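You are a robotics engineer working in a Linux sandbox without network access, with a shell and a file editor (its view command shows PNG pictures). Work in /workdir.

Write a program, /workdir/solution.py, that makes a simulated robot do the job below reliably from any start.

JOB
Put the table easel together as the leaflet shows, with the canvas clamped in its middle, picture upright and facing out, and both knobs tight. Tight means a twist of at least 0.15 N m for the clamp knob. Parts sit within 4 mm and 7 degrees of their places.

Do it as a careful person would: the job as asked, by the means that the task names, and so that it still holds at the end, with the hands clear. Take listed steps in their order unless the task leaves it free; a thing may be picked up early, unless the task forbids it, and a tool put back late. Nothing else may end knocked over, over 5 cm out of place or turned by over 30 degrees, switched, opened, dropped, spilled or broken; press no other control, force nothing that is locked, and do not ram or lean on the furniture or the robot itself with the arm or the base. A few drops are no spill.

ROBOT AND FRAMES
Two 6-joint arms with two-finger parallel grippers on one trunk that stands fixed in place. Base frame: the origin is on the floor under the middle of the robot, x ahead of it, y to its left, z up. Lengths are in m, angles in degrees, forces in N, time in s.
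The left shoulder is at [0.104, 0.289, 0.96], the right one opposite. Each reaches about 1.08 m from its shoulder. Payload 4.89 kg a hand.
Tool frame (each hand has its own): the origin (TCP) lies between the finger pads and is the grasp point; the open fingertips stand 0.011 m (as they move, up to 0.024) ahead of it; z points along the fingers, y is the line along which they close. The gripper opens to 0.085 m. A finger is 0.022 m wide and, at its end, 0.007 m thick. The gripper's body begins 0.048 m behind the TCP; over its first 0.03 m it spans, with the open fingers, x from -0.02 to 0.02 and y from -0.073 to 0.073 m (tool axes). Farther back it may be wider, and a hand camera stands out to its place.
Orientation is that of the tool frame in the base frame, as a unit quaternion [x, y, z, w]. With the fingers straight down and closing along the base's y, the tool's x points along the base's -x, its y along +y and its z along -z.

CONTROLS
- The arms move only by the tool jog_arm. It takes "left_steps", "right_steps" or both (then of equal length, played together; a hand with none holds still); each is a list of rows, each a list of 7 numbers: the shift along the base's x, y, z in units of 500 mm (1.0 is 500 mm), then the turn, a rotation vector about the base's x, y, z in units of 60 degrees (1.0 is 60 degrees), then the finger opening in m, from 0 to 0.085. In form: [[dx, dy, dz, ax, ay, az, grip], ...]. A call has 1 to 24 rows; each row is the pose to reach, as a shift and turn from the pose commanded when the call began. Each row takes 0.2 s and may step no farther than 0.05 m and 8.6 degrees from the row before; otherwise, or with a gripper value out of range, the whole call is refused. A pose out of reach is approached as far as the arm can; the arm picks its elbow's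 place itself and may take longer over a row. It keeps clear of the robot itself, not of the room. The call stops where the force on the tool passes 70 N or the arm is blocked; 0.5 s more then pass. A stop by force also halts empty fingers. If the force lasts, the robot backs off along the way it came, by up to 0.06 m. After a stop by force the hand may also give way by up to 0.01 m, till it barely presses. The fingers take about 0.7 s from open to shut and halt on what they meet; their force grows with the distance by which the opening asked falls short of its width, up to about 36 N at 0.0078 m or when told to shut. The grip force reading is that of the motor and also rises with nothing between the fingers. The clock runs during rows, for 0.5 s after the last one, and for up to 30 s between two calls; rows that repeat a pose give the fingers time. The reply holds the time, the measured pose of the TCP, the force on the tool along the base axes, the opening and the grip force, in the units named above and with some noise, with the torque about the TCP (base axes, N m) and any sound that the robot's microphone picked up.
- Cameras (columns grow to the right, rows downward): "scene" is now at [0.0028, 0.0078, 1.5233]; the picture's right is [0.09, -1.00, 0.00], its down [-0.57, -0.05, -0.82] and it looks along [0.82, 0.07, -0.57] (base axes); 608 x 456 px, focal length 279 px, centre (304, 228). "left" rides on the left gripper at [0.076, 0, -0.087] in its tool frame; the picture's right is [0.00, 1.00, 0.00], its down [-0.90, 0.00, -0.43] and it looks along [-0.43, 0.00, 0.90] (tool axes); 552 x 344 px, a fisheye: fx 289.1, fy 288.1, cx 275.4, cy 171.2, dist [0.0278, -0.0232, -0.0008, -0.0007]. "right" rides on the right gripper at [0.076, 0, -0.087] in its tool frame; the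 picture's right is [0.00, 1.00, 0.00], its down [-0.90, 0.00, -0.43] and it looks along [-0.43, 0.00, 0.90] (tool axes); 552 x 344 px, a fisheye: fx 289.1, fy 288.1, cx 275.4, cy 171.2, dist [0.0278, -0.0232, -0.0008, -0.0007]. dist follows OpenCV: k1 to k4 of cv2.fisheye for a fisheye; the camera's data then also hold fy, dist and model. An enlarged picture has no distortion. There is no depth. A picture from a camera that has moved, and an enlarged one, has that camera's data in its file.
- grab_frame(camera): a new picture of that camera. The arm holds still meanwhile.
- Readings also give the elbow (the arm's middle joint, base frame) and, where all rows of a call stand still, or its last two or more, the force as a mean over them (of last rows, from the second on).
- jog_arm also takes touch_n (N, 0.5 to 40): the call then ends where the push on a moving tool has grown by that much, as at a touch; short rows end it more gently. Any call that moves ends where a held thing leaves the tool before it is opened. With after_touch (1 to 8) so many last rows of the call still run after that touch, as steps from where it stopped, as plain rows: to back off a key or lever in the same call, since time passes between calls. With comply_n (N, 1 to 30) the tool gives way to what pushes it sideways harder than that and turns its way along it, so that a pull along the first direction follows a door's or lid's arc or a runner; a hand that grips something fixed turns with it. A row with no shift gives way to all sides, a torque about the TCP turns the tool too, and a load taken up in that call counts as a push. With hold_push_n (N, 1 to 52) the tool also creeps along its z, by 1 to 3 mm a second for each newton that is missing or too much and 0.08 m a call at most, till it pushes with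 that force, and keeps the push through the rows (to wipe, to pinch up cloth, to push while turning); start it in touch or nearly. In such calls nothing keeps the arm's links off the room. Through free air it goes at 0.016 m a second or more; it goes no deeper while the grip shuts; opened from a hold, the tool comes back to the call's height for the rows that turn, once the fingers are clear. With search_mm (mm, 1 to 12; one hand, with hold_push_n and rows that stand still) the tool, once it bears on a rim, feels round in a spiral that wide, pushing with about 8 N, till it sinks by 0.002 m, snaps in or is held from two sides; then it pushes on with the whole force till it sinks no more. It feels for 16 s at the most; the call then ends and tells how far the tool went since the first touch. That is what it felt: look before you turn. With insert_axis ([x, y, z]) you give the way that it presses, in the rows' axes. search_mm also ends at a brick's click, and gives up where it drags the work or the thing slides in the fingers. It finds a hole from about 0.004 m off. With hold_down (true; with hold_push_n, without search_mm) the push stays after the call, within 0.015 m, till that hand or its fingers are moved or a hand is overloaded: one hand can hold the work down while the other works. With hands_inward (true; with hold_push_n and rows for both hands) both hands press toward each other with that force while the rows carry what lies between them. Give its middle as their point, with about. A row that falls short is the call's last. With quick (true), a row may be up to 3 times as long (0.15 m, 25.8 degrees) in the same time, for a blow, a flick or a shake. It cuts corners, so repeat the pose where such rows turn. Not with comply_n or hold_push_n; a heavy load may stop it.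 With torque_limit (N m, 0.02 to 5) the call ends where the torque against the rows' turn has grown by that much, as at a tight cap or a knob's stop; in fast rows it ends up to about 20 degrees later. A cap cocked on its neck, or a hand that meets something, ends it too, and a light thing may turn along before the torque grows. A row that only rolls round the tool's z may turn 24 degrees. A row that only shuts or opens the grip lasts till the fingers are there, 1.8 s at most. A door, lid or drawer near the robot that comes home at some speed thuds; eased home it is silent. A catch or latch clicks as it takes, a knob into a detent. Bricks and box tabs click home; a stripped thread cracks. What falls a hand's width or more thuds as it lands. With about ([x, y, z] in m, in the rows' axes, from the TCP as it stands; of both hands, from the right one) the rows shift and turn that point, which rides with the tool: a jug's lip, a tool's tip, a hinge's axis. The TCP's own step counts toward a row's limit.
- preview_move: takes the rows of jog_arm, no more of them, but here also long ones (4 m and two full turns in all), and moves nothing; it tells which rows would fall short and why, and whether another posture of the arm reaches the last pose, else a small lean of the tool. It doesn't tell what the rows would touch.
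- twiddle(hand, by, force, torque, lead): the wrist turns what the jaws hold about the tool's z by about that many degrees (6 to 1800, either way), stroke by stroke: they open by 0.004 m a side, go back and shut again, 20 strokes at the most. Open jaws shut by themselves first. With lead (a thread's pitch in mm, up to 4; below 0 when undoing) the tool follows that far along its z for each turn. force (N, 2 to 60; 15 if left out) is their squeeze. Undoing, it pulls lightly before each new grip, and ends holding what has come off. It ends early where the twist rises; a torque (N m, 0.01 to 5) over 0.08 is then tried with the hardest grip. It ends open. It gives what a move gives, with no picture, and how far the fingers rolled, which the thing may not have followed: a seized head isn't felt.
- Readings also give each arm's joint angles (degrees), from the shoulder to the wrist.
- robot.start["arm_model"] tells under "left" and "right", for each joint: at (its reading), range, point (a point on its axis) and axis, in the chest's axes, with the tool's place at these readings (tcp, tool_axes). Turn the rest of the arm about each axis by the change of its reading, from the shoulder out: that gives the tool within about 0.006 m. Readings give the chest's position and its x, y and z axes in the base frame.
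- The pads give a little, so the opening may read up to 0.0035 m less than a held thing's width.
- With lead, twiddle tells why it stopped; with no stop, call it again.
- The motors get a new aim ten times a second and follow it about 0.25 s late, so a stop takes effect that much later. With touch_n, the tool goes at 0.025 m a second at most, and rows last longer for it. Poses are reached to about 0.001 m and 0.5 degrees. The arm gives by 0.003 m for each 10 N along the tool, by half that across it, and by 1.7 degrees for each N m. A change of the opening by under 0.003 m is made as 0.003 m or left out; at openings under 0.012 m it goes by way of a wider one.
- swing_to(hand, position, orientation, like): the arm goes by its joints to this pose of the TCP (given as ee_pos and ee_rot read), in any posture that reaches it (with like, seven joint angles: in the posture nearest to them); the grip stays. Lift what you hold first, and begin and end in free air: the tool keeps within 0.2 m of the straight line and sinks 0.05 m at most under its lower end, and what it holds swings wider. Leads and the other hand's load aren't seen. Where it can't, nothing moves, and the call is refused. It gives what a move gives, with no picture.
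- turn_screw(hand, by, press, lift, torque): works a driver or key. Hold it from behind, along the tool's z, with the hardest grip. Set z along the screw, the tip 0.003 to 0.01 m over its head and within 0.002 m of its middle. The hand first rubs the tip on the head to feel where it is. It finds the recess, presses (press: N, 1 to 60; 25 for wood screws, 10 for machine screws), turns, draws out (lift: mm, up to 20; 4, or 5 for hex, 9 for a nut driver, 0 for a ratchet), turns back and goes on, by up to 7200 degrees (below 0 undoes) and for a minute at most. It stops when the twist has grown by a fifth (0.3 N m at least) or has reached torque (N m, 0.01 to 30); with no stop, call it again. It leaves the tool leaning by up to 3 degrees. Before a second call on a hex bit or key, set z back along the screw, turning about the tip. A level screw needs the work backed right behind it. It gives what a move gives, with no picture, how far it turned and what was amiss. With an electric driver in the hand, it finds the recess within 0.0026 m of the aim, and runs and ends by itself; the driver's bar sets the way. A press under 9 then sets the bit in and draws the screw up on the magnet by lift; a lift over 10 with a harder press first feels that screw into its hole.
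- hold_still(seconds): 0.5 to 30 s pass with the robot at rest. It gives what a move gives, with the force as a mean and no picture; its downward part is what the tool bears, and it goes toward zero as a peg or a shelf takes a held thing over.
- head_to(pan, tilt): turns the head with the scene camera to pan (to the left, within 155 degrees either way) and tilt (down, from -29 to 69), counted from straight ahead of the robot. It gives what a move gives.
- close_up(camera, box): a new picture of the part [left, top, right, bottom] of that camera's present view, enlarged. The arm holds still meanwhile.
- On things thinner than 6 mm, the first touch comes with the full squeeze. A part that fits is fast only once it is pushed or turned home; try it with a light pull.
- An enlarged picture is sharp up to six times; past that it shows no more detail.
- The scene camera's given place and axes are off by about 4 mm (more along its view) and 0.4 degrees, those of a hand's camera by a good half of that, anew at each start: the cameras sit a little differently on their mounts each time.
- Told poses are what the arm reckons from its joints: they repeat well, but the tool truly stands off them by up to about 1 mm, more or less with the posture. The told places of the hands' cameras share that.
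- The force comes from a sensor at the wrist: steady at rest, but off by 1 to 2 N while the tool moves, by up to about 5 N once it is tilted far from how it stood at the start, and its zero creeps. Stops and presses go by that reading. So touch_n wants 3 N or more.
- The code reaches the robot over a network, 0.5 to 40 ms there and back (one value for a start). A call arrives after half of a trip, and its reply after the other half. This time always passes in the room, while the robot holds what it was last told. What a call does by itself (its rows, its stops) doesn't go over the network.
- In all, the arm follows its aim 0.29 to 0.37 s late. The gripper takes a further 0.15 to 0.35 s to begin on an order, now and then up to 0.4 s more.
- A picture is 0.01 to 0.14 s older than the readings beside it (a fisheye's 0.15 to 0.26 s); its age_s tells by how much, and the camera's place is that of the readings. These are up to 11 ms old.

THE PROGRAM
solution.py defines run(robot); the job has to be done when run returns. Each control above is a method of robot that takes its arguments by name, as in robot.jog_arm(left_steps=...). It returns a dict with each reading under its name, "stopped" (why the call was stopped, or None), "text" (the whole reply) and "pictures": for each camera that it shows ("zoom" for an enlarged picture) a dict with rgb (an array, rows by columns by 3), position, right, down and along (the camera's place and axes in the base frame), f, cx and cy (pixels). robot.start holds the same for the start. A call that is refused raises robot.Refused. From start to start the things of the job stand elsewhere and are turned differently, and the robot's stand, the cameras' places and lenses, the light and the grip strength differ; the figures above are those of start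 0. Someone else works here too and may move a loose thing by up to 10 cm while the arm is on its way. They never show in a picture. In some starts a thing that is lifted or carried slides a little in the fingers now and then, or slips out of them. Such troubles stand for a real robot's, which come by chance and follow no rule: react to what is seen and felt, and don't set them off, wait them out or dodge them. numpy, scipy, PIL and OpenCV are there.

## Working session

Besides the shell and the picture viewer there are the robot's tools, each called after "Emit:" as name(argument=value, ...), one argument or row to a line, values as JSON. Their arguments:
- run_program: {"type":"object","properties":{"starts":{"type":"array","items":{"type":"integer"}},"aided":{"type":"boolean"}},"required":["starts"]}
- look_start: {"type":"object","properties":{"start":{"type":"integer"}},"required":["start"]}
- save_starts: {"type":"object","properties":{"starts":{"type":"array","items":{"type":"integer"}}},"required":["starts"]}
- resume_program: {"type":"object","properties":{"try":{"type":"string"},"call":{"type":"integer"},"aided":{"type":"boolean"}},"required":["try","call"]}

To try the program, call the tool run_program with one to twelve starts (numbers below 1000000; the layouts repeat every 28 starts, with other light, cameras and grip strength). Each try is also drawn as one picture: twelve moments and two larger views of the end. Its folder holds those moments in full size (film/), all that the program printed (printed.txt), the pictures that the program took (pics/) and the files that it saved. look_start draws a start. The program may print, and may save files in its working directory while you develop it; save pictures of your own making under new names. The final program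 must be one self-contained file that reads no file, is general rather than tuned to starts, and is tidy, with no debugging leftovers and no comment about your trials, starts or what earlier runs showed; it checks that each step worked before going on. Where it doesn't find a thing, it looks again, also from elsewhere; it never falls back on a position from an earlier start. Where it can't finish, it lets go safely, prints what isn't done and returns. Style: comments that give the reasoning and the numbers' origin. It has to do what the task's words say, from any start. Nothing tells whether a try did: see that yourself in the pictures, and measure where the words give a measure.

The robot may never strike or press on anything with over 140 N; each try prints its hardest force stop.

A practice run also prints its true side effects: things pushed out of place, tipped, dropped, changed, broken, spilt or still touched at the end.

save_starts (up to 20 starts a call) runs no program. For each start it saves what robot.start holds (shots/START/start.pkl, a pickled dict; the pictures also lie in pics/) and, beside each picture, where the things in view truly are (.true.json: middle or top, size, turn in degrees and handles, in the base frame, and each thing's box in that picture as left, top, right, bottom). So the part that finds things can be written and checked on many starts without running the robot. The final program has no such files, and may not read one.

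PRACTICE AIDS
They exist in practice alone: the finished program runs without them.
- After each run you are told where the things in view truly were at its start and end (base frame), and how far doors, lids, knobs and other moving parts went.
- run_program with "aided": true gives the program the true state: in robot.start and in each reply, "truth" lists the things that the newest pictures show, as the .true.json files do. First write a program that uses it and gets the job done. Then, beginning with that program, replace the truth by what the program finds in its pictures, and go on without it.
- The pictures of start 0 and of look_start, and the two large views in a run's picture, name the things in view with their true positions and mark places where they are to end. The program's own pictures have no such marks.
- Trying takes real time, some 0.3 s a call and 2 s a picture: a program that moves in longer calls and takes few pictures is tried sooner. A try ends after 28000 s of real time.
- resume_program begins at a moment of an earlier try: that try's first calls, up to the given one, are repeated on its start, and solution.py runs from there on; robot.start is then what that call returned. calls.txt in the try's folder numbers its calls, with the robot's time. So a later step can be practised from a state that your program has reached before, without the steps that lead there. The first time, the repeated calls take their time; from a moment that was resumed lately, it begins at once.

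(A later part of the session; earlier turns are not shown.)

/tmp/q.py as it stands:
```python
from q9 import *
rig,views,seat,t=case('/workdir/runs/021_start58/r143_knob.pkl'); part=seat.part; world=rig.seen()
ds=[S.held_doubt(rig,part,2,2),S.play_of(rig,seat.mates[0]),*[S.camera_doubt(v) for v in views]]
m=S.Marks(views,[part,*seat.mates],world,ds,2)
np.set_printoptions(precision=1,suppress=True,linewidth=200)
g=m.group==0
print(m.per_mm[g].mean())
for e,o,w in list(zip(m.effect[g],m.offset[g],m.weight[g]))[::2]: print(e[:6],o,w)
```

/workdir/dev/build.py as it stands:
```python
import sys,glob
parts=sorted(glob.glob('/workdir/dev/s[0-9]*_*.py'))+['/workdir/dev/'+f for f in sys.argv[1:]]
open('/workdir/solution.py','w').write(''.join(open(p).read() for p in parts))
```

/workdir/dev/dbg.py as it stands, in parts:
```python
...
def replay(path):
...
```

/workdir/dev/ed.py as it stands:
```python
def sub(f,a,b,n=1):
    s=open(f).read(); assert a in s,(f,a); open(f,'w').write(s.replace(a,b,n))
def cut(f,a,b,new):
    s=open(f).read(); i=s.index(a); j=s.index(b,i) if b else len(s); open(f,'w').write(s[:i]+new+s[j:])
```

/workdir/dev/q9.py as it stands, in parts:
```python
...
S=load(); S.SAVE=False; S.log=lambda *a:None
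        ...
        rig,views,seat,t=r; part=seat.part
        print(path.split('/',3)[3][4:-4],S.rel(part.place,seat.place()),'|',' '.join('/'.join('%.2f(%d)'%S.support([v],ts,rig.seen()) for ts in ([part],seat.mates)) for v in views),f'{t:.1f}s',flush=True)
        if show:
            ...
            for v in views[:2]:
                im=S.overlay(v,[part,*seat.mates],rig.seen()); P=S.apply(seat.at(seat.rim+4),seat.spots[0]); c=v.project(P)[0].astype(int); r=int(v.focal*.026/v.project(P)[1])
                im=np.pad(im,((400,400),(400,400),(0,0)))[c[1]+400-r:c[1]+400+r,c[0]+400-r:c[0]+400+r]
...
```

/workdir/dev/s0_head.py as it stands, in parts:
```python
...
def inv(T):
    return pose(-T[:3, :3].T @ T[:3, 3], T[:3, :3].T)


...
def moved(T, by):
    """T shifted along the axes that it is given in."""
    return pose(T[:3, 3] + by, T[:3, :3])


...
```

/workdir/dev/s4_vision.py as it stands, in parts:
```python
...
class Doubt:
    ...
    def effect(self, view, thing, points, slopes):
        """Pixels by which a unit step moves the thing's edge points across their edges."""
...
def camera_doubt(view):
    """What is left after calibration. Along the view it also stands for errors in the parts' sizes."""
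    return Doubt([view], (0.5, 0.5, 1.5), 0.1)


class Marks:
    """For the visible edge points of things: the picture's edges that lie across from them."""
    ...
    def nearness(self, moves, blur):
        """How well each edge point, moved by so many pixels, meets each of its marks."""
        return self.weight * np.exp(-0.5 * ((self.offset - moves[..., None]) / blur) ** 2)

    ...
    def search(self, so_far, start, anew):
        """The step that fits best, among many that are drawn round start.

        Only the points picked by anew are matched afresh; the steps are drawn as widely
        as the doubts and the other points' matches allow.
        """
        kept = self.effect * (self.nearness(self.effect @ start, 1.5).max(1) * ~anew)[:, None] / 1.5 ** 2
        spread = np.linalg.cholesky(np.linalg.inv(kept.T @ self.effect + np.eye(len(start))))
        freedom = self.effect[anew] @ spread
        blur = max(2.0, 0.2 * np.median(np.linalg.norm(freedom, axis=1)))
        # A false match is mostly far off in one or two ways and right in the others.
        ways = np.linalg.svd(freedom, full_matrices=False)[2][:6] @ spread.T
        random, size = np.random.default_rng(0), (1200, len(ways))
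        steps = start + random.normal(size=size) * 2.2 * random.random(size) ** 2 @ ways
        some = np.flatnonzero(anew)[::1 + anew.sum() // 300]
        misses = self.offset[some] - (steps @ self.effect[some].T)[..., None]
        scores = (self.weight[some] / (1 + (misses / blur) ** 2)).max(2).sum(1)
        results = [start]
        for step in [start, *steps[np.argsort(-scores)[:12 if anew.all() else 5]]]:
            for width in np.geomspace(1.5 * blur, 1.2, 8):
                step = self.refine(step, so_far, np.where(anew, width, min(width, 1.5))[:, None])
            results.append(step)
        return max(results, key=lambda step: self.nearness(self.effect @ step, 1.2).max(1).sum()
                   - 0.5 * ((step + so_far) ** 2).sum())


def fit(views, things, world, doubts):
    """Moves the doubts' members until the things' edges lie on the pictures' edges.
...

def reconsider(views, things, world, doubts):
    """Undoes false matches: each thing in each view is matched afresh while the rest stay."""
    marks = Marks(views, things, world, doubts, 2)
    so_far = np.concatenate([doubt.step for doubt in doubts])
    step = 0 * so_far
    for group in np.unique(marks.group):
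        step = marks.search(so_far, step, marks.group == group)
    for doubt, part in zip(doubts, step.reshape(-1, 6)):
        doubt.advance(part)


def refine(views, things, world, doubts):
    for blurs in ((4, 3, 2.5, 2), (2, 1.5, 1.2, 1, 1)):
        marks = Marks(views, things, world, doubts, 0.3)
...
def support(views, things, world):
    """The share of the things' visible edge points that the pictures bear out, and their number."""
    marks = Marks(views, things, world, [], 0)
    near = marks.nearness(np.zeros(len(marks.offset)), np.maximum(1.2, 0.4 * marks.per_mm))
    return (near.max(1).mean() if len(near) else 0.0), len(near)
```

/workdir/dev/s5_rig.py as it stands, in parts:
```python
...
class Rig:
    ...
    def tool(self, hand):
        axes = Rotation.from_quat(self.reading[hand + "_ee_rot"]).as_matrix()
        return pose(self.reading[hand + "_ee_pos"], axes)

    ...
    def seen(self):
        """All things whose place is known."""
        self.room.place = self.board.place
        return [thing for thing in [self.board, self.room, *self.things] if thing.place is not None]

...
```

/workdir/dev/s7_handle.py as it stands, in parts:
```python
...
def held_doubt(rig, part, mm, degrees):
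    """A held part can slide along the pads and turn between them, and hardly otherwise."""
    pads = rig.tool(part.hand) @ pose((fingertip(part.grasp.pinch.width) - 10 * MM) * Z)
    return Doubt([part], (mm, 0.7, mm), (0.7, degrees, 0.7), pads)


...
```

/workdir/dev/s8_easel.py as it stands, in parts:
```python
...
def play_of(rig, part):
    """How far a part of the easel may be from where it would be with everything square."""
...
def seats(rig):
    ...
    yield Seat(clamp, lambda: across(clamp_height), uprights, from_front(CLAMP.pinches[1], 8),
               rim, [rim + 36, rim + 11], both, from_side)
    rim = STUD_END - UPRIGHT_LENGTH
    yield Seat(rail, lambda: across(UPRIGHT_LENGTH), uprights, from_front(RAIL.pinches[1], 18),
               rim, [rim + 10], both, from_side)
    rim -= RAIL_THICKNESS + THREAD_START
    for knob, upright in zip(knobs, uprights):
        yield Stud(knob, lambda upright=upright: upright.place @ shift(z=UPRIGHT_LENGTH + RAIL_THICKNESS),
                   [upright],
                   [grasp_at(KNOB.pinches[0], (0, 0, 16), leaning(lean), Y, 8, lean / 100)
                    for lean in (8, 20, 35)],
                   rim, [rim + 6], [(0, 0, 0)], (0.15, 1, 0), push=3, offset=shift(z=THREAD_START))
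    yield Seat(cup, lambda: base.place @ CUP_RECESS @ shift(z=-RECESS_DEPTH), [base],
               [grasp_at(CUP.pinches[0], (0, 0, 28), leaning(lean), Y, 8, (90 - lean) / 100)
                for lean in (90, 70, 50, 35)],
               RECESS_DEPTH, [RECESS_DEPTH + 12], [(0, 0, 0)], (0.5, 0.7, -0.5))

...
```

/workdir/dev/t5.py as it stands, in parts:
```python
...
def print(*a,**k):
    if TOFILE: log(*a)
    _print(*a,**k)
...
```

```bash
cd /workdir/dev; PYTHONPATH=.:$PYTHONPATH python3 /tmp/q.py
```

```text
7.647755892608659
[14.8  0.1  2.7 -0.   4.5 -0.1] [ 22.1  -4.8  -7.9 -31. ] [0.1 0.1 0.1 0.1]
[14.7  0.1  2.4  0.   4.4 -0.3] [ -2.  -12.7 -19.4 -15.8] [1.  0.2 0.2 0.2]
[15.   0.2  0.5  0.  -1.8 -0.4] [ -3.1   1.5 -15.  -10.3] [1.  1.  1.  0.6]
[-15.8  -0.3  -1.1   0.1  -4.1  -1.1] [ 1.6 28.1 33.1 -1.2] [0.1 0.1 0.1 0.1]
[-15.7  -0.3  -0.3   0.1  -4.7  -0.8] [  7.5  -8.5 -32.1  10.3] [0.1 0.1 0.1 0.1]
[-15.6  -0.7   0.1   0.2  -3.9  -1. ] [-20.1 -23.8 -14.7 -30.5] [0.7 0.7 0.6 0.7]
[-14.7  -1.    3.8   0.1  -4.1  -0.6] [-37.7   7.1 -13.6  15.5] [0.9 0.1 0.1 0.1]
[15.2  0.   2.  -0.   3.2  0. ] [ 36.6 -36.2  11.7   6.7] [1.  1.  0.2 0.1]
[15.   0.   1.8  0.   3.  -0.3] [ -0.1 -35.9 -12.8  11.2] [0.9 1.  0.2 0.1]
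[14.9  0.   1.8  0.   2.6 -0.4] [ -0.4 -14.7 -22.  -17.3] [1.  0.4 0.4 0.4]
[14.8  0.   1.7  0.1  2.2 -0.5] [ -0.4 -17.1  -7.   -9.9] [1.  0.5 0.3 0.3]
[14.8  0.   1.7  0.1  1.7 -0.6] [ -0.3 -22.2 -11.4 -32.7] [1.  0.6 0.3 0.4]
[14.8  0.   1.7  0.1  1.1 -0.6] [ -0.3 -32.1 -22.6 -19. ] [1.  0.5 0.2 0.2]
[14.8  0.1  1.7  0.1  0.6 -0.6] [ -0.6 -19.2  -9.1 -13.8] [1.  0.5 0.3 0.3]
[14.9  0.1  1.6  0.1  0.1 -0.5] [ -0.5 -12.  -16.7 -33.3] [1.  0.4 0.4 0.4]
[15.   0.1  1.6  0.  -0.3 -0.4] [ -0.6 -33.1 -10.5 -15.2] [1.  0.5 0.3 0.3]
[15.2  0.1  1.3  0.  -0.7 -0.2] [ -0.2 -10.8 -23.8 -16.2] [1.  0.4 0.3 0.1]
[-15.6  -0.   -2.    0.    0.9  -0.4] [ 0.1 17.  14.7 10. ] [1.  0.3 0.2 0.2]
[-15.7  -0.   -1.9   0.1   0.6  -0.6] [-0.1 11.6 16.  32.8] [1.  0.3 0.3 0.4]
[-15.8  -0.   -1.9   0.1   0.2  -0.7] [-0.1 18.5  8.6 13.1] [1.  0.5 0.3 0.3]
[-15.9  -0.1  -1.9   0.1  -0.4  -0.8] [ -0.5  31.6  18.3 -12. ] [1.  0.5 0.2 0.2]
[-15.9  -0.1  -1.8   0.1  -0.9  -0.9] [-0.4 21.8 13.  32. ] [1.  0.5 0.3 0.4]
[-15.9  -0.1  -1.8   0.1  -1.5  -0.9] [-0.3 16.2  9.1 12.3] [1.  0.5 0.4 0.4]
[-15.8  -0.1  -1.8   0.1  -2.1  -0.8] [-0.2 21.9 16.4 13.9] [1.  0.3 0.3 0.2]
[-15.7  -0.1  -1.7   0.1  -2.6  -0.7] [ 35.5 -37.1  -8.1 -19.2] [1.  0.9 0.1 0.1]
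[-15.6  -0.1  -1.6   0.1  -3.   -0.6] [ 36.  -36.9 -12.   -6.6] [1.  1.  0.2 0.1]
[-15.3  -0.1  -2.8   0.    1.1  -0.3] [  8.1  -0.1   3.  -16.1] [1.  0.7 0.6 0.5]
[15.2  0.   1.9 -0.   1.9 -0. ] [ -0.1 -16.9  -6.7  -9.6] [1.  0.5 0.4 0.3]
[15.1  0.   1.8  0.   1.8 -0.1] [ -0.3 -14.1 -27.7 -11.5] [1.  0.2 0.1 0.1]
[15.1  0.   1.8  0.   1.5 -0.2] [ -0.1 -13.3  -7.  -22.6] [1.  0.4 0.3 0.4]
[15.1  0.   1.7  0.   1.3 -0.2] [ -0.2 -22.1 -33.9  -6.9] [1.  0.5 0.4 0.2]
[15.1  0.1  1.7  0.   1.  -0.2] [ -0.   -6.5 -33.2 -18.9] [1.  0.3 0.4 0.2]
[15.2  0.1  1.7  0.   0.8 -0.2] [ -0.1 -31.4 -22.  -15.9] [1.  0.7 0.3 0.3]
[15.2  0.1  1.6  0.   0.6 -0.1] [ -0.1 -17.9 -31.1 -15. ] [1.  0.2 0.3 0.2]
[15.4  0.1  1.  -0.   0.6  0. ] [ -0.2 -18.2 -29.1 -26. ] [1.  0.4 0.4 0.3]
[-15.4  -0.   -1.9   0.   -0.4  -0.2] [-0.  30.9 18.1 15.1] [1.  0.4 0.2 0.2]
[-15.5  -0.   -1.9   0.   -0.6  -0.3] [-0.2 31.3 21.9 15.7] [1.  0.6 0.3 0.2]
[-15.5  -0.   -1.8   0.   -0.8  -0.4] [-0.2  6.2 33.9 27.1] [1.  0.4 0.3 0.3]
[-15.6  -0.1  -1.8   0.1  -1.1  -0.4] [-0.1 21.8 11.2 32.1] [1.  0.6 0.3 0.4]
[-15.5  -0.1  -1.8   0.1  -1.3  -0.4] [-0.2 13.   6.6 32.2] [1.  0.3 0.2 0.3]
[-15.5  -0.1  -1.7   0.   -1.6  -0.4] [ 0.  27.6 16.6 13.9] [1.  0.3 0.3 0.2]
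[-15.5  -0.1  -1.6   0.   -1.8  -0.3] [-0.1  9.4 16.4 12.6] [1.  0.4 0.4 0.3]
[  1.7   1.5 -14.8  -0.1   2.6   0.2] [17.2 22.5 30.4 36.3] [1.  0.8 0.7 0.3]
[  1.7   1.5 -14.8  -0.    2.2   0.2] [17.2 21.9 25.8 28.9] [1.  0.8 0.8 0.7]
[  1.7   1.5 -14.8  -0.    1.8   0.2] [17.2 22.2 26.2 29.6] [1.  0.8 0.8 0.7]
[  1.7   1.5 -14.7  -0.    1.5   0.1] [17.2 32.6 -0.8  9.9] [1.  0.7 0.1 0.1]
[  1.7   1.5 -14.7  -0.    1.1   0.1] [17.1 22.4 28.2 31.9] [1.  0.9 0.8 0.5]
[  1.7   1.5 -14.7  -0.    0.7   0.1] [17.1 22.7 29.5 -5.4] [1.  0.9 0.6 0.1]
[  1.7   1.5 -14.7  -0.    0.4   0. ] [17.1 36.3 21.7 25.9] [1.  1.  0.9 0.8]
[  1.7   0.9 -14.9  -0.    3.9   0.2] [17.2 11.2 -1.   3.6] [1.  0.9 0.7 0.6]
[  1.7   0.9 -14.9  -0.    3.5   0.2] [ 17.2   1.7 -22.2 -18.9] [1.  0.7 0.6 0.5]
[  1.7   0.9 -14.9  -0.    3.2   0.2] [ 16.9   0.1   5.  -26.6] [1.  0.7 0.7 0.5]
[  1.7   1.3 -14.8  -0.    3.7   0.3] [ 18.7  32.2  -0.2 -31.6] [1.  0.2 0.1 0.1]
```

```bash
cd /workdir/dev; cat > /tmp/e.py <<'E'
from ed import *
f='s4_vision.py'
cut(f,'        misses = self.offset[some] - (steps','''            for width in np.geomspace(1.5 * blur''','''        moves = steps @ self.effect[some].T
        scores = (self.weight[some] / (1 + ((self.offset[some] - moves[..., None]) / blur) ** 2)).max(2)
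        scores, results = scores.sum(1), [start]
        for _ in range(12 if anew.all() else 6):
            step = steps[scores.argmax()]
            scores[np.abs(moves - moves[scores.argmax()]).max(1) < 2 * blur] = 0    # much the same step
''')
sub(f,'''        steps = start + random.normal(size=size) * 2.2 * random.random(size) ** 2 @ ways
''','''        steps = start + random.normal(size=size) * 2.2 * random.random(size) ** 2 @ ways
        steps[0] = start
''')
E
PYTHONPATH=. python3 /tmp/e.py; python3 build.py dbg.py; python3 q9.py '021_*/r*_knob.pkl'  | sed 's/  */ /g' | tee /tmp/new_fit.txt
```

```text
start56/r097_knob [ 1.68 -0.79 21.56] r[-0.25 0.52 -0.66] | 0.96(125)/0.82(88) 0.95(176)/0.72(94) 0.00(0)/0.78(13) 1.1s
start58/r109_knob [ 2.46 -0.09 21.41] r[-0.1 0.1 -0.13] | 0.73(124)/0.81(92) 0.96(182)/0.77(95) 0.00(0)/0.87(17) 1.2s
start58/r112_knob [-2.4 0.06 20.49] r[ 0.02 -0.1 -0.12] | 0.90(121)/0.80(98) 0.96(180)/0.82(95) 0.00(0)/0.86(13) 1.1s
start58/r128_knob [-1.82 -1.02 20.85] r[ 0.52 -0.41 0.16] | 0.96(99)/0.85(78) 0.94(201)/0.80(73) 0.00(0)/0.92(21) 1.2s
start58/r131_knob [ 1.3 1.31 19.6 ] r[-0.24 -0.36 -0.4 ] | 0.74(100)/0.79(92) 0.94(205)/0.66(75) 0.00(0)/0.84(21) 1.1s
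start58/r134_knob [-2.23 0.02 19.89] r[-0.41 -0.84 -0.4 ] | 0.94(104)/0.80(78) 0.95(202)/0.89(73) 0.00(0)/0.89(22) 1.2s
start58/r140_knob [ 1.83 -1.62 20.16] r[0.11 1.26 0.59] | 0.96(111)/0.78(76) 0.93(209)/0.81(76) 0.00(0)/0.95(21) 1.2s
start58/r143_knob [ 5.03 0.42 19.75] r[0.15 0.86 0.34] | 0.69(110)/0.78(78) 0.94(212)/0.69(76) 0.00(0)/0.91(20) 1.1s
start58/r146_knob [-2.58 -0.78 20.23] r[-0. -0.5 0.18] | 0.97(108)/0.80(74) 0.94(214)/0.84(52) 0.00(0)/0.93(19) 1.1s
start60/r105_knob [ 1.03 -0.13 19.68] r[ 0.25 -0.12 -0.44] | 0.93(126)/0.87(97) 0.95(209)/0.86(76) 0.00(0)/0.99(1) 1.1s
start60/r115_knob [-1.52 -1.75 21.3 ] r[-0.67 -0.8 -0.14] | 0.94(152)/0.80(80) 0.98(158)/0.84(79) 0.86(30)/0.76(38) 1.3s
start68/r116_knob [-5.19 0.01 20.1 ] r[-0.25 -1.19 0.28] | 0.95(113)/0.86(91) 0.94(210)/0.85(82) 0.00(0)/0.00(0) 1.0s
start68/r119_knob [-0.98 -0.46 19.08] r[-0.33 -0.12 -0.35] | 0.97(112)/0.86(90) 0.94(209)/0.85(80) 0.00(0)/0.00(0) 1.0s
start68/r136_knob [-3.49 0.79 20.21] r[ 0.25 -0.36 0.49] | 0.92(121)/0.83(77) 0.93(206)/0.89(78) 0.00(0)/0.63(14) 1.2s
```

```bash
cd /workdir/dev; cat > /tmp/q.py <<'E'
from q9 import *
np.set_printoptions(precision=2,suppress=True,linewidth=200)
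for name in ('r143','r109','r131','r140','r146'):
  for dz in (0,-1.5,-3,-4.5):
    rig,views,idx=S.replay(f'/workdir/runs/021_start58/{name}_knob.pkl'); part=rig.things[idx[0]]; up=rig.things[idx[1]]; world=rig.seen()
    part.place=S.moved(part.place,rig.tool('left')[:3,2]*dz*.001)
    ds=[S.held_doubt(rig,part,2,2),S.play_of(rig,up),*[S.camera_doubt(v) for v in views]]
    S.fit(views,[part,up],world,ds)
    print(name,dz,(S.inv(up.place)@part.place)[:3,3]*1000,' '.join('/'.join('%.2f(%d)'%S.support([v],[t],world) for t in (part,up)) for v in views[:2]),*[d.step[:3] for d in ds[:4]],ds[1].step[3:],ds[3].step[3:])
E
PYTHONPATH=.:$PYTHONPATH python3 /tmp/q.py
```

```text
r143 0 [  5.03   0.42 305.95] 0.69(110)/0.78(76) 0.94(212)/0.69(76) [ 0.05 -0.26  0.12] [ 0.29  0.04 -0.05] [ 0.69  0.15 -0.23] [0.21 0.09 0.98] [-0.23  0.29 -0.38] [ 0.44 -0.05  0.32]
r143 -1.5 [  5.03   0.41 305.94] 0.69(110)/0.78(76) 0.93(213)/0.69(76) [ 0.05 -0.29  0.82] [ 0.25  0.04 -0.05] [ 0.79  0.17 -0.22] [0.2  0.12 0.92] [-0.22  0.26 -0.37] [ 0.39 -0.04  0.29]
r143 -3 [  5.04   0.42 305.94] 0.69(108)/0.78(77) 0.93(213)/0.69(76) [ 0.06 -0.3   1.52] [ 0.24  0.03 -0.05] [ 0.92  0.2  -0.15] [0.18 0.18 0.86] [-0.22  0.21 -0.36] [ 0.38 -0.06  0.32]
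r143 -4.5 [  5.03   0.42 305.92] 0.68(109)/0.78(78) 0.93(213)/0.69(76) [ 0.07 -0.31  2.22] [ 0.21  0.04 -0.05] [ 1.02  0.22 -0.12] [0.15 0.22 0.79] [-0.21  0.17 -0.35] [ 0.34 -0.07  0.32]
r109 0 [  2.46  -0.09 307.61] 0.73(124)/0.82(89) 0.96(182)/0.79(94) [-0.29 -0.58  0.01] [ 0.19 -0.24 -1.73] [-0.55  0.49  0.32] [0.64 1.37 0.2 ] [-0.37  0.47  0.18] [-0.74  0.14  0.97]
r109 -1.5 [  0.71  -0.01 307.8 ] 0.91(116)/0.82(90) 0.96(180)/0.78(94) [-0.12 -0.33  0.18] [ 0.16 -0.4  -1.98] [-0.68  0.19 -0.44] [ 0.95  1.8  -0.57] [-0.44  0.71  0.43] [-0.76  0.21  0.98]
r109 -3 [  0.72  -0.02 307.79] 0.92(116)/0.82(90) 0.96(180)/0.78(94) [-0.11 -0.34  0.88] [ 0.12 -0.4  -1.96] [-0.65  0.29 -0.42] [ 0.94  1.83 -0.63] [-0.44  0.67  0.42] [-0.78  0.21  0.98]
r109 -4.5 [  0.71  -0.01 307.79] 0.92(116)/0.83(90) 0.96(180)/0.78(94) [-0.1  -0.35  1.59] [ 0.08 -0.4  -1.93] [-0.61  0.38 -0.4 ] [ 0.93  1.85 -0.68] [-0.43  0.64  0.42] [-0.79  0.2   0.98]
r131 0 [  1.3    1.31 305.8 ] 0.74(100)/0.78(90) 0.94(205)/0.65(73) [-0.11 -0.31  0.14] [ 0.23  0.13 -0.34] [ 0.11  0.15 -0.19] [ 0.15  0.39 -0.16] [-0.25  0.74 -0.45] [-0.27 -0.02  0.14]
r131 -1.5 [  0.33   1.32 306.01] 0.95(95)/0.81(88) 0.94(207)/0.90(71) [-0.11 -0.22  0.64] [ 0.07  0.18 -0.68] [-0.06 -0.16 -0.62] [ 0.18  1.03 -0.3 ] [-0.25  0.98 -0.54] [-0.05  0.07 -0.04]
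r131 -3 [  0.35   1.32 306.01] 0.95(94)/0.80(88) 0.94(207)/0.89(71) [-0.1  -0.23  1.33] [ 0.07  0.17 -0.68] [ 0.05 -0.08 -0.59] [ 0.17  1.07 -0.38] [-0.25  0.92 -0.53] [-0.11  0.07 -0.04]
r131 -4.5 [  0.37   1.31 306.01] 0.95(94)/0.80(90) 0.94(207)/0.89(71) [-0.09 -0.24  2.02] [ 0.07  0.17 -0.67] [ 0.16 -0.01 -0.53] [ 0.15  1.11 -0.44] [-0.25  0.85 -0.52] [-0.18  0.06 -0.05]
r140 0 [  1.83  -1.62 306.36] 0.96(111)/0.77(72) 0.93(209)/0.81(75) [-0.26 -1.02  0.31] [-0.06  0.22 -0.26] [-0.29 -0.03  0.13] [ 0.59  0.29 -0.77] [-0.27  0.93 -0.77] [-0.81  0.2   0.09]
r140 -1.5 [  1.85  -1.61 306.36] 0.96(110)/0.77(73) 0.93(210)/0.81(75) [-0.23 -1.01  1.01] [-0.05  0.21 -0.27] [-0.16 -0.    0.11] [ 0.57  0.36 -0.85] [-0.26  0.87 -0.77] [-0.78  0.2   0.07]
r140 -3 [  1.86  -1.61 306.35] 0.96(110)/0.77(73) 0.93(210)/0.80(75) [-0.2  -1.04  1.72] [-0.08  0.23 -0.3 ] [-0.07  0.1   0.05] [ 0.58  0.38 -0.9 ] [-0.26  0.83 -0.78] [-0.78  0.19  0.15]
r140 -4.5 [  1.85  -1.59 306.35] 0.96(109)/0.77(74) 0.93(208)/0.80(75) [-0.18 -1.01  2.42] [-0.08  0.22 -0.29] [0.05 0.1  0.05] [ 0.56  0.44 -0.99] [-0.26  0.79 -0.76] [-0.81  0.19  0.09]
r146 0 [ -2.58  -0.78 306.43] 0.97(108)/0.81(71) 0.94(214)/0.86(50) [ 0.1   0.31 -0.59] [ 0.05  0.02 -0.75] [-0.45  0.12 -0.6 ] [ 0.2   0.78 -0.15] [-0.2   1.02 -0.28] [-0.04 -0.07  0.54]
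r146 -1.5 [ -2.58  -0.77 306.42] 0.98(109)/0.81(71) 0.94(213)/0.86(50) [0.1  0.3  0.11] [ 0.03  0.01 -0.76] [-0.33  0.13 -0.55] [ 0.19  0.83 -0.22] [-0.19  0.98 -0.26] [-0.05 -0.08  0.55]
r146 -3 [ -2.57  -0.77 306.43] 0.98(109)/0.81(71) 0.94(213)/0.86(50) [0.11 0.29 0.81] [ 0.02  0.01 -0.77] [-0.22  0.18 -0.57] [ 0.18  0.88 -0.3 ] [-0.19  0.93 -0.25] [-0.07 -0.08  0.55]
r146 -4.5 [ -2.61  -0.76 306.42] 0.98(109)/0.82(71) 0.94(214)/0.86(50) [0.11 0.28 1.52] [-0.02  0.02 -0.76] [-0.12  0.2  -0.56] [ 0.16  0.91 -0.35] [-0.19  0.92 -0.12] [-0.12 -0.09  0.53]
```

```bash
cd /workdir/dev; cat > /tmp/e.py <<'E'
from ed import *
f='s4_vision.py'
cut(f,'def reconsider(','    for doubt, part in zip(doubts, step','''def reconsider(views, things, world, doubts):
    """Undoes false matches: whatever fits a view poorly is matched afresh while the rest stays.

    False matches can prop each other up, so that is done for each alone and for all at once.
    """
    marks = Marks(views, things, world, doubts, 2)
    so_far = np.concatenate([doubt.step for doubt in doubts])
    step = 0 * so_far
    near = marks.nearness(marks.effect @ step, 1.5).max(1)
    poor = [group for group in np.unique(marks.group) if near[marks.group == group].mean() < 0.85]
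    for groups in [poor, *poor] if len(poor) > 1 else poor:
        step = marks.search(so_far, step, np.isin(marks.group, groups))
''')
E
PYTHONPATH=. python3 /tmp/e.py; python3 build.py dbg.py; python3 q9.py '021_*/r*_knob.pkl' '021_*/r*_peg.pkl' | sed 's/  */ /g' | tee /tmp/new_fit.txt
```

```text
start56/r097_knob [ 1.6 -0.76 19.74] r[-0.28 0.63 -0.58] | 0.95(136)/0.87(91) 0.95(179)/0.77(77) 0.00(0)/0.71(13) 1.0s
start58/r109_knob [ 0.71 -0.02 21.6 ] r[-0.14 0.06 -0.32] | 0.91(117)/0.81(92) 0.96(180)/0.77(94) 0.00(0)/0.87(17) 1.0s
start58/r112_knob [-2.4 0.06 20.49] r[ 0.02 -0.1 -0.11] | 0.90(121)/0.81(98) 0.96(180)/0.82(95) 0.00(0)/0.87(13) 1.1s
start58/r128_knob [-1.85 -1.08 21.05] r[ 0.66 -0.47 0.19] | 0.96(96)/0.83(78) 0.94(206)/0.88(74) 0.00(0)/0.92(20) 1.3s
start58/r131_knob [ 0.29 1.32 19.81] r[-0.35 -0.5 -0.29] | 0.95(96)/0.82(92) 0.94(205)/0.88(73) 0.00(0)/0.85(22) 1.4s
start58/r134_knob [-2.23 0.02 19.89] r[-0.39 -0.84 -0.4 ] | 0.94(104)/0.79(78) 0.95(202)/0.89(73) 0.00(0)/0.89(22) 1.2s
start58/r140_knob [-1.8 -1.62 20.23] r[0.18 0.63 0.32] | 0.97(110)/0.63(71) 0.93(208)/0.91(73) 0.00(0)/0.92(20) 1.1s
start58/r143_knob [ 2.68 0.31 19.73] r[0.2 0.9 0.56] | 0.97(105)/0.79(79) 0.94(215)/0.75(76) 0.00(0)/0.92(19) 1.2s
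start58/r146_knob [-2.53 -0.79 20.23] r[-0.01 -0.47 0.28] | 0.98(107)/0.80(74) 0.94(213)/0.84(52) 0.00(0)/0.94(18) 1.2s
start60/r105_knob [ 1.03 -0.14 19.69] r[ 0.26 -0.12 -0.44] | 0.93(127)/0.86(97) 0.95(209)/0.86(76) 0.00(0)/0.99(1) 1.1s
start60/r115_knob [-1.55 -1.74 21.31] r[-0.67 -0.82 -0.13] | 0.94(152)/0.79(81) 0.98(158)/0.84(79) 0.86(30)/0.77(39) 1.2s
start68/r116_knob [-5.2 -0.03 21.06] r[-0.19 -1.15 -0.14] | 0.96(106)/0.87(93) 0.94(208)/0.70(77) 0.00(0)/0.00(0) 1.0s
start68/r119_knob [-0.81 -0.51 20.23] r[-0.27 -0.05 -0.43] | 0.98(101)/0.87(85) 0.94(205)/0.65(76) 0.00(0)/0.00(0) 1.1s
start68/r136_knob [-3.49 0.79 20.21] r[ 0.25 -0.36 0.49] | 0.92(121)/0.83(77) 0.93(206)/0.89(78) 0.00(0)/0.63(14) 1.5s
start56/r037_peg [-1.24 -0.72 31.54] r[-0.31 -1.81 -0.2 ] | 0.75(58)/0.86(418) 0.96(36)/0.96(67) 0.00(0)/0.75(269) 2.6s
start56/r044_peg [-0.72 -1. 31.83] r[-0.39 -1.15 0.26] | 0.84(74)/0.92(456) 0.86(37)/0.90(73) 0.52(8)/0.82(435) 2.6s
start58/r045_peg [ 0.12 -1.23 31.98] r[-0.24 -1.15 0.03] | 0.81(67)/0.86(432) 0.91(35)/0.95(79) 0.00(0)/0.63(265) 2.2s
start58/r048_peg [-0.25 -0.76 30.83] r[ 0.11 -1.83 0.34] | 0.79(68)/0.84(427) 0.94(36)/0.96(76) 0.00(0)/0.68(245) 2.6s
start58/r051_peg [-0.29 -1.04 30.64] r[ 0.16 -1.25 0.43] | 0.82(66)/0.84(447) 0.94(34)/0.96(80) 0.00(0)/0.66(258) 2.7s
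start58/r058_peg [-0.26 0.09 29.85] r[ 0.17 -0.41 -0.04] | 0.54(71)/0.87(485) 0.93(44)/0.96(73) 0.43(10)/0.85(460) 5.4s
start59/r042_peg [-0.59 -0.01 31.91] r[-0.64 -1.49 0.15] | 0.84(67)/0.79(467) 0.93(35)/0.95(71) 0.00(0)/0.74(232) 2.3s
start59/r045_peg [-0.12 0.15 29.96] r[-0.63 -1.8 0.34] | 0.84(67)/0.80(453) 0.95(35)/0.93(68) 0.00(0)/0.75(229) 2.8s
start59/r048_peg [-0.45 -0.39 30.48] r[-0.36 -0.18 -0.75] | 0.84(67)/0.79(465) 0.95(36)/0.97(81) 0.00(0)/0.73(225) 5.7s
start60/r040_peg [-0.59 -1.04 32.58] r[ 0.21 -1.35 -0.25] | 0.81(65)/0.90(439) 0.93(36)/0.93(74) 0.00(0)/0.67(208) 2.7s
start60/r043_peg [-0.9 0.35 29.64] r[ 0.26 -0.43 -0.17] | 0.83(66)/0.90(450) 0.92(36)/0.97(69) 0.00(0)/0.66(217) 2.3s
start60/r050_peg [-1.13 -0.64 31.46] r[-0.55 -0.8 -0.04] | 0.85(70)/0.92(487) 0.93(36)/0.93(68) 0.45(7)/0.71(406) 3.1s
start65/r037_peg [ 0.26 -0.17 33.22] r[-0.02 -1.37 0.06] | 0.82(64)/0.77(443) 0.96(34)/0.90(72) 0.00(0)/0.85(184) 2.4s
start65/r044_peg [-0.47 -0.04 31.81] r[-0.37 -0.99 0.09] | 0.89(63)/0.80(451) 0.97(34)/0.93(68) 0.00(0)/0.78(395) 2.5s
start68/r037_peg [-0.66 -1.44 29.95] r[ 0.43 -1.79 -0.01] | 0.85(71)/0.93(444) 0.88(37)/0.96(79) 0.00(0)/0.84(183) 2.0s
start68/r044_peg [ 0.29 -0.48 31.17] r[ 0.01 -0.82 0.04] | 0.91(61)/0.93(453) 0.90(44)/0.94(80) 0.00(0)/0.81(399) 1.9s
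start68/r047_peg [-0.83 -0.33 30.11] r[ 0.25 -0.99 0.22] | 0.87(68)/0.93(476) 0.92(41)/0.96(80) 0.00(0)/0.79(395) 2.1s
start68/r050_peg [ 0.5 -0.75 30.64] r[0.03 0.59 0.05] | 0.91(58)/0.93(433) 0.92(40)/0.94(76) 0.00(0)/0.81(395) 2.3s
```

```bash
cd /workdir/dev; sed -i 's/^                   \[upright\],$/                   [upright, rail],/' s8_easel.py; python3 build.py dbg.py; python3 q9.py '021_*/r*_knob.pkl' | sed 's/  */ /g';  sed -i 's/r=int(v.focal\*.026/r=int(v.focal*float(os.environ.get("R",.026))/' q9.py; R=.014 python3 q9.py -s '021_start58/r140_knob.pkl'; cp /workdir/pics/m.png /workdir/pics/m1.png; R=.012 python3 q9.py -s '021_start68/r050_peg.pkl'; python3 -c "
from PIL import Image; import numpy as np
Image.fromarray(np.vstack([np.array(Image.open('/workdir/pics/'+f)) for f in ('m1.png','m.png')])).save('/workdir/pics/m.png')"
```

```text
start56/r097_knob [ 1.64 -0.53 19.77] r[-0.47 0.74 -0.3 ] | 0.95(138)/0.88(283) 0.95(178)/0.92(282) 0.00(0)/0.82(34) 2.6s
start58/r109_knob [ 1.73 -3.06 21.57] r[ 0.19 0.31 -0.33] | 0.74(122)/0.84(308) 0.96(183)/0.80(298) 0.00(0)/0.81(36) 2.2s
start58/r112_knob [-2.46 0.09 20.41] r[0.01 0.08 0.01] | 0.88(123)/0.78(312) 0.96(180)/0.93(313) 0.00(0)/0.84(40) 2.4s
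start58/r128_knob [-1.49 -1.08 20.93] r[ 0.64 -0.22 0.29] | 0.96(96)/0.79(214) 0.94(204)/0.89(189) 0.00(0)/0.92(143) 2.1s
start58/r131_knob [ 0.39 1.3 19.8 ] r[-0.27 -0.39 -0.2 ] | 0.94(93)/0.82(226) 0.94(207)/0.91(188) 0.00(0)/0.92(120) 2.7s
start58/r134_knob [-1.93 -0.02 19.93] r[-0.37 -0.61 -0.14] | 0.94(100)/0.82(193) 0.95(206)/0.91(193) 0.00(0)/0.92(148) 2.4s
start58/r140_knob [ 1.87 -1.62 20.17] r[0.13 1.43 0.44] | 0.96(108)/0.79(188) 0.93(211)/0.89(189) 0.00(0)/0.91(147) 3.1s
start58/r143_knob [ 2.71 0.3 19.76] r[0.21 0.95 0.48] | 0.97(105)/0.79(202) 0.94(215)/0.87(188) 0.00(0)/0.90(145) 2.6s
start58/r146_knob [-2.39 -0.78 20.24] r[-0.04 -0.37 0.42] | 0.98(105)/0.80(190) 0.94(214)/0.92(156) 0.00(0)/0.92(136) 2.5s
start60/r105_knob [ 1. -0.09 19.7 ] r[ 0.2 -0.03 -0.47] | 0.93(130)/0.91(292) 0.95(208)/0.93(204) 0.00(0)/0.97(16) 2.0s
start60/r115_knob [-1.49 -1.79 19.75] r[-0.65 -0.68 -0.16] | 0.94(155)/0.89(241) 0.98(161)/0.91(308) 0.86(31)/0.85(122) 2.3s
start68/r116_knob [-5.04 0.04 20.2 ] r[-0.29 -1.12 0.35] | 0.96(119)/0.91(268) 0.94(209)/0.92(239) 0.00(0)/0.91(49) 2.0s
start68/r119_knob [-0.86 -0.43 19.17] r[-0.29 -0.06 -0.25] | 0.96(116)/0.90(268) 0.94(208)/0.92(235) 0.00(0)/0.93(49) 2.0s
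start68/r136_knob [-3.43 0.76 20.26] r[ 0.22 -0.29 0.65] | 0.94(120)/0.91(243) 0.93(209)/0.94(231) 0.00(0)/0.87(98) 2.5s
start58/r140_knob [ 1.87 -1.62 20.17] r[0.13 1.43 0.44] | 0.96(108)/0.79(188) 0.93(211)/0.89(189) 0.00(0)/0.91(147) 2.8s
start68/r050_peg [ 0.5  -0.75 30.64] r[0.03 0.59 0.05] | 0.91(58)/0.93(433) 0.92(40)/0.94(76) 0.00(0)/0.81(395) 2.2s
```

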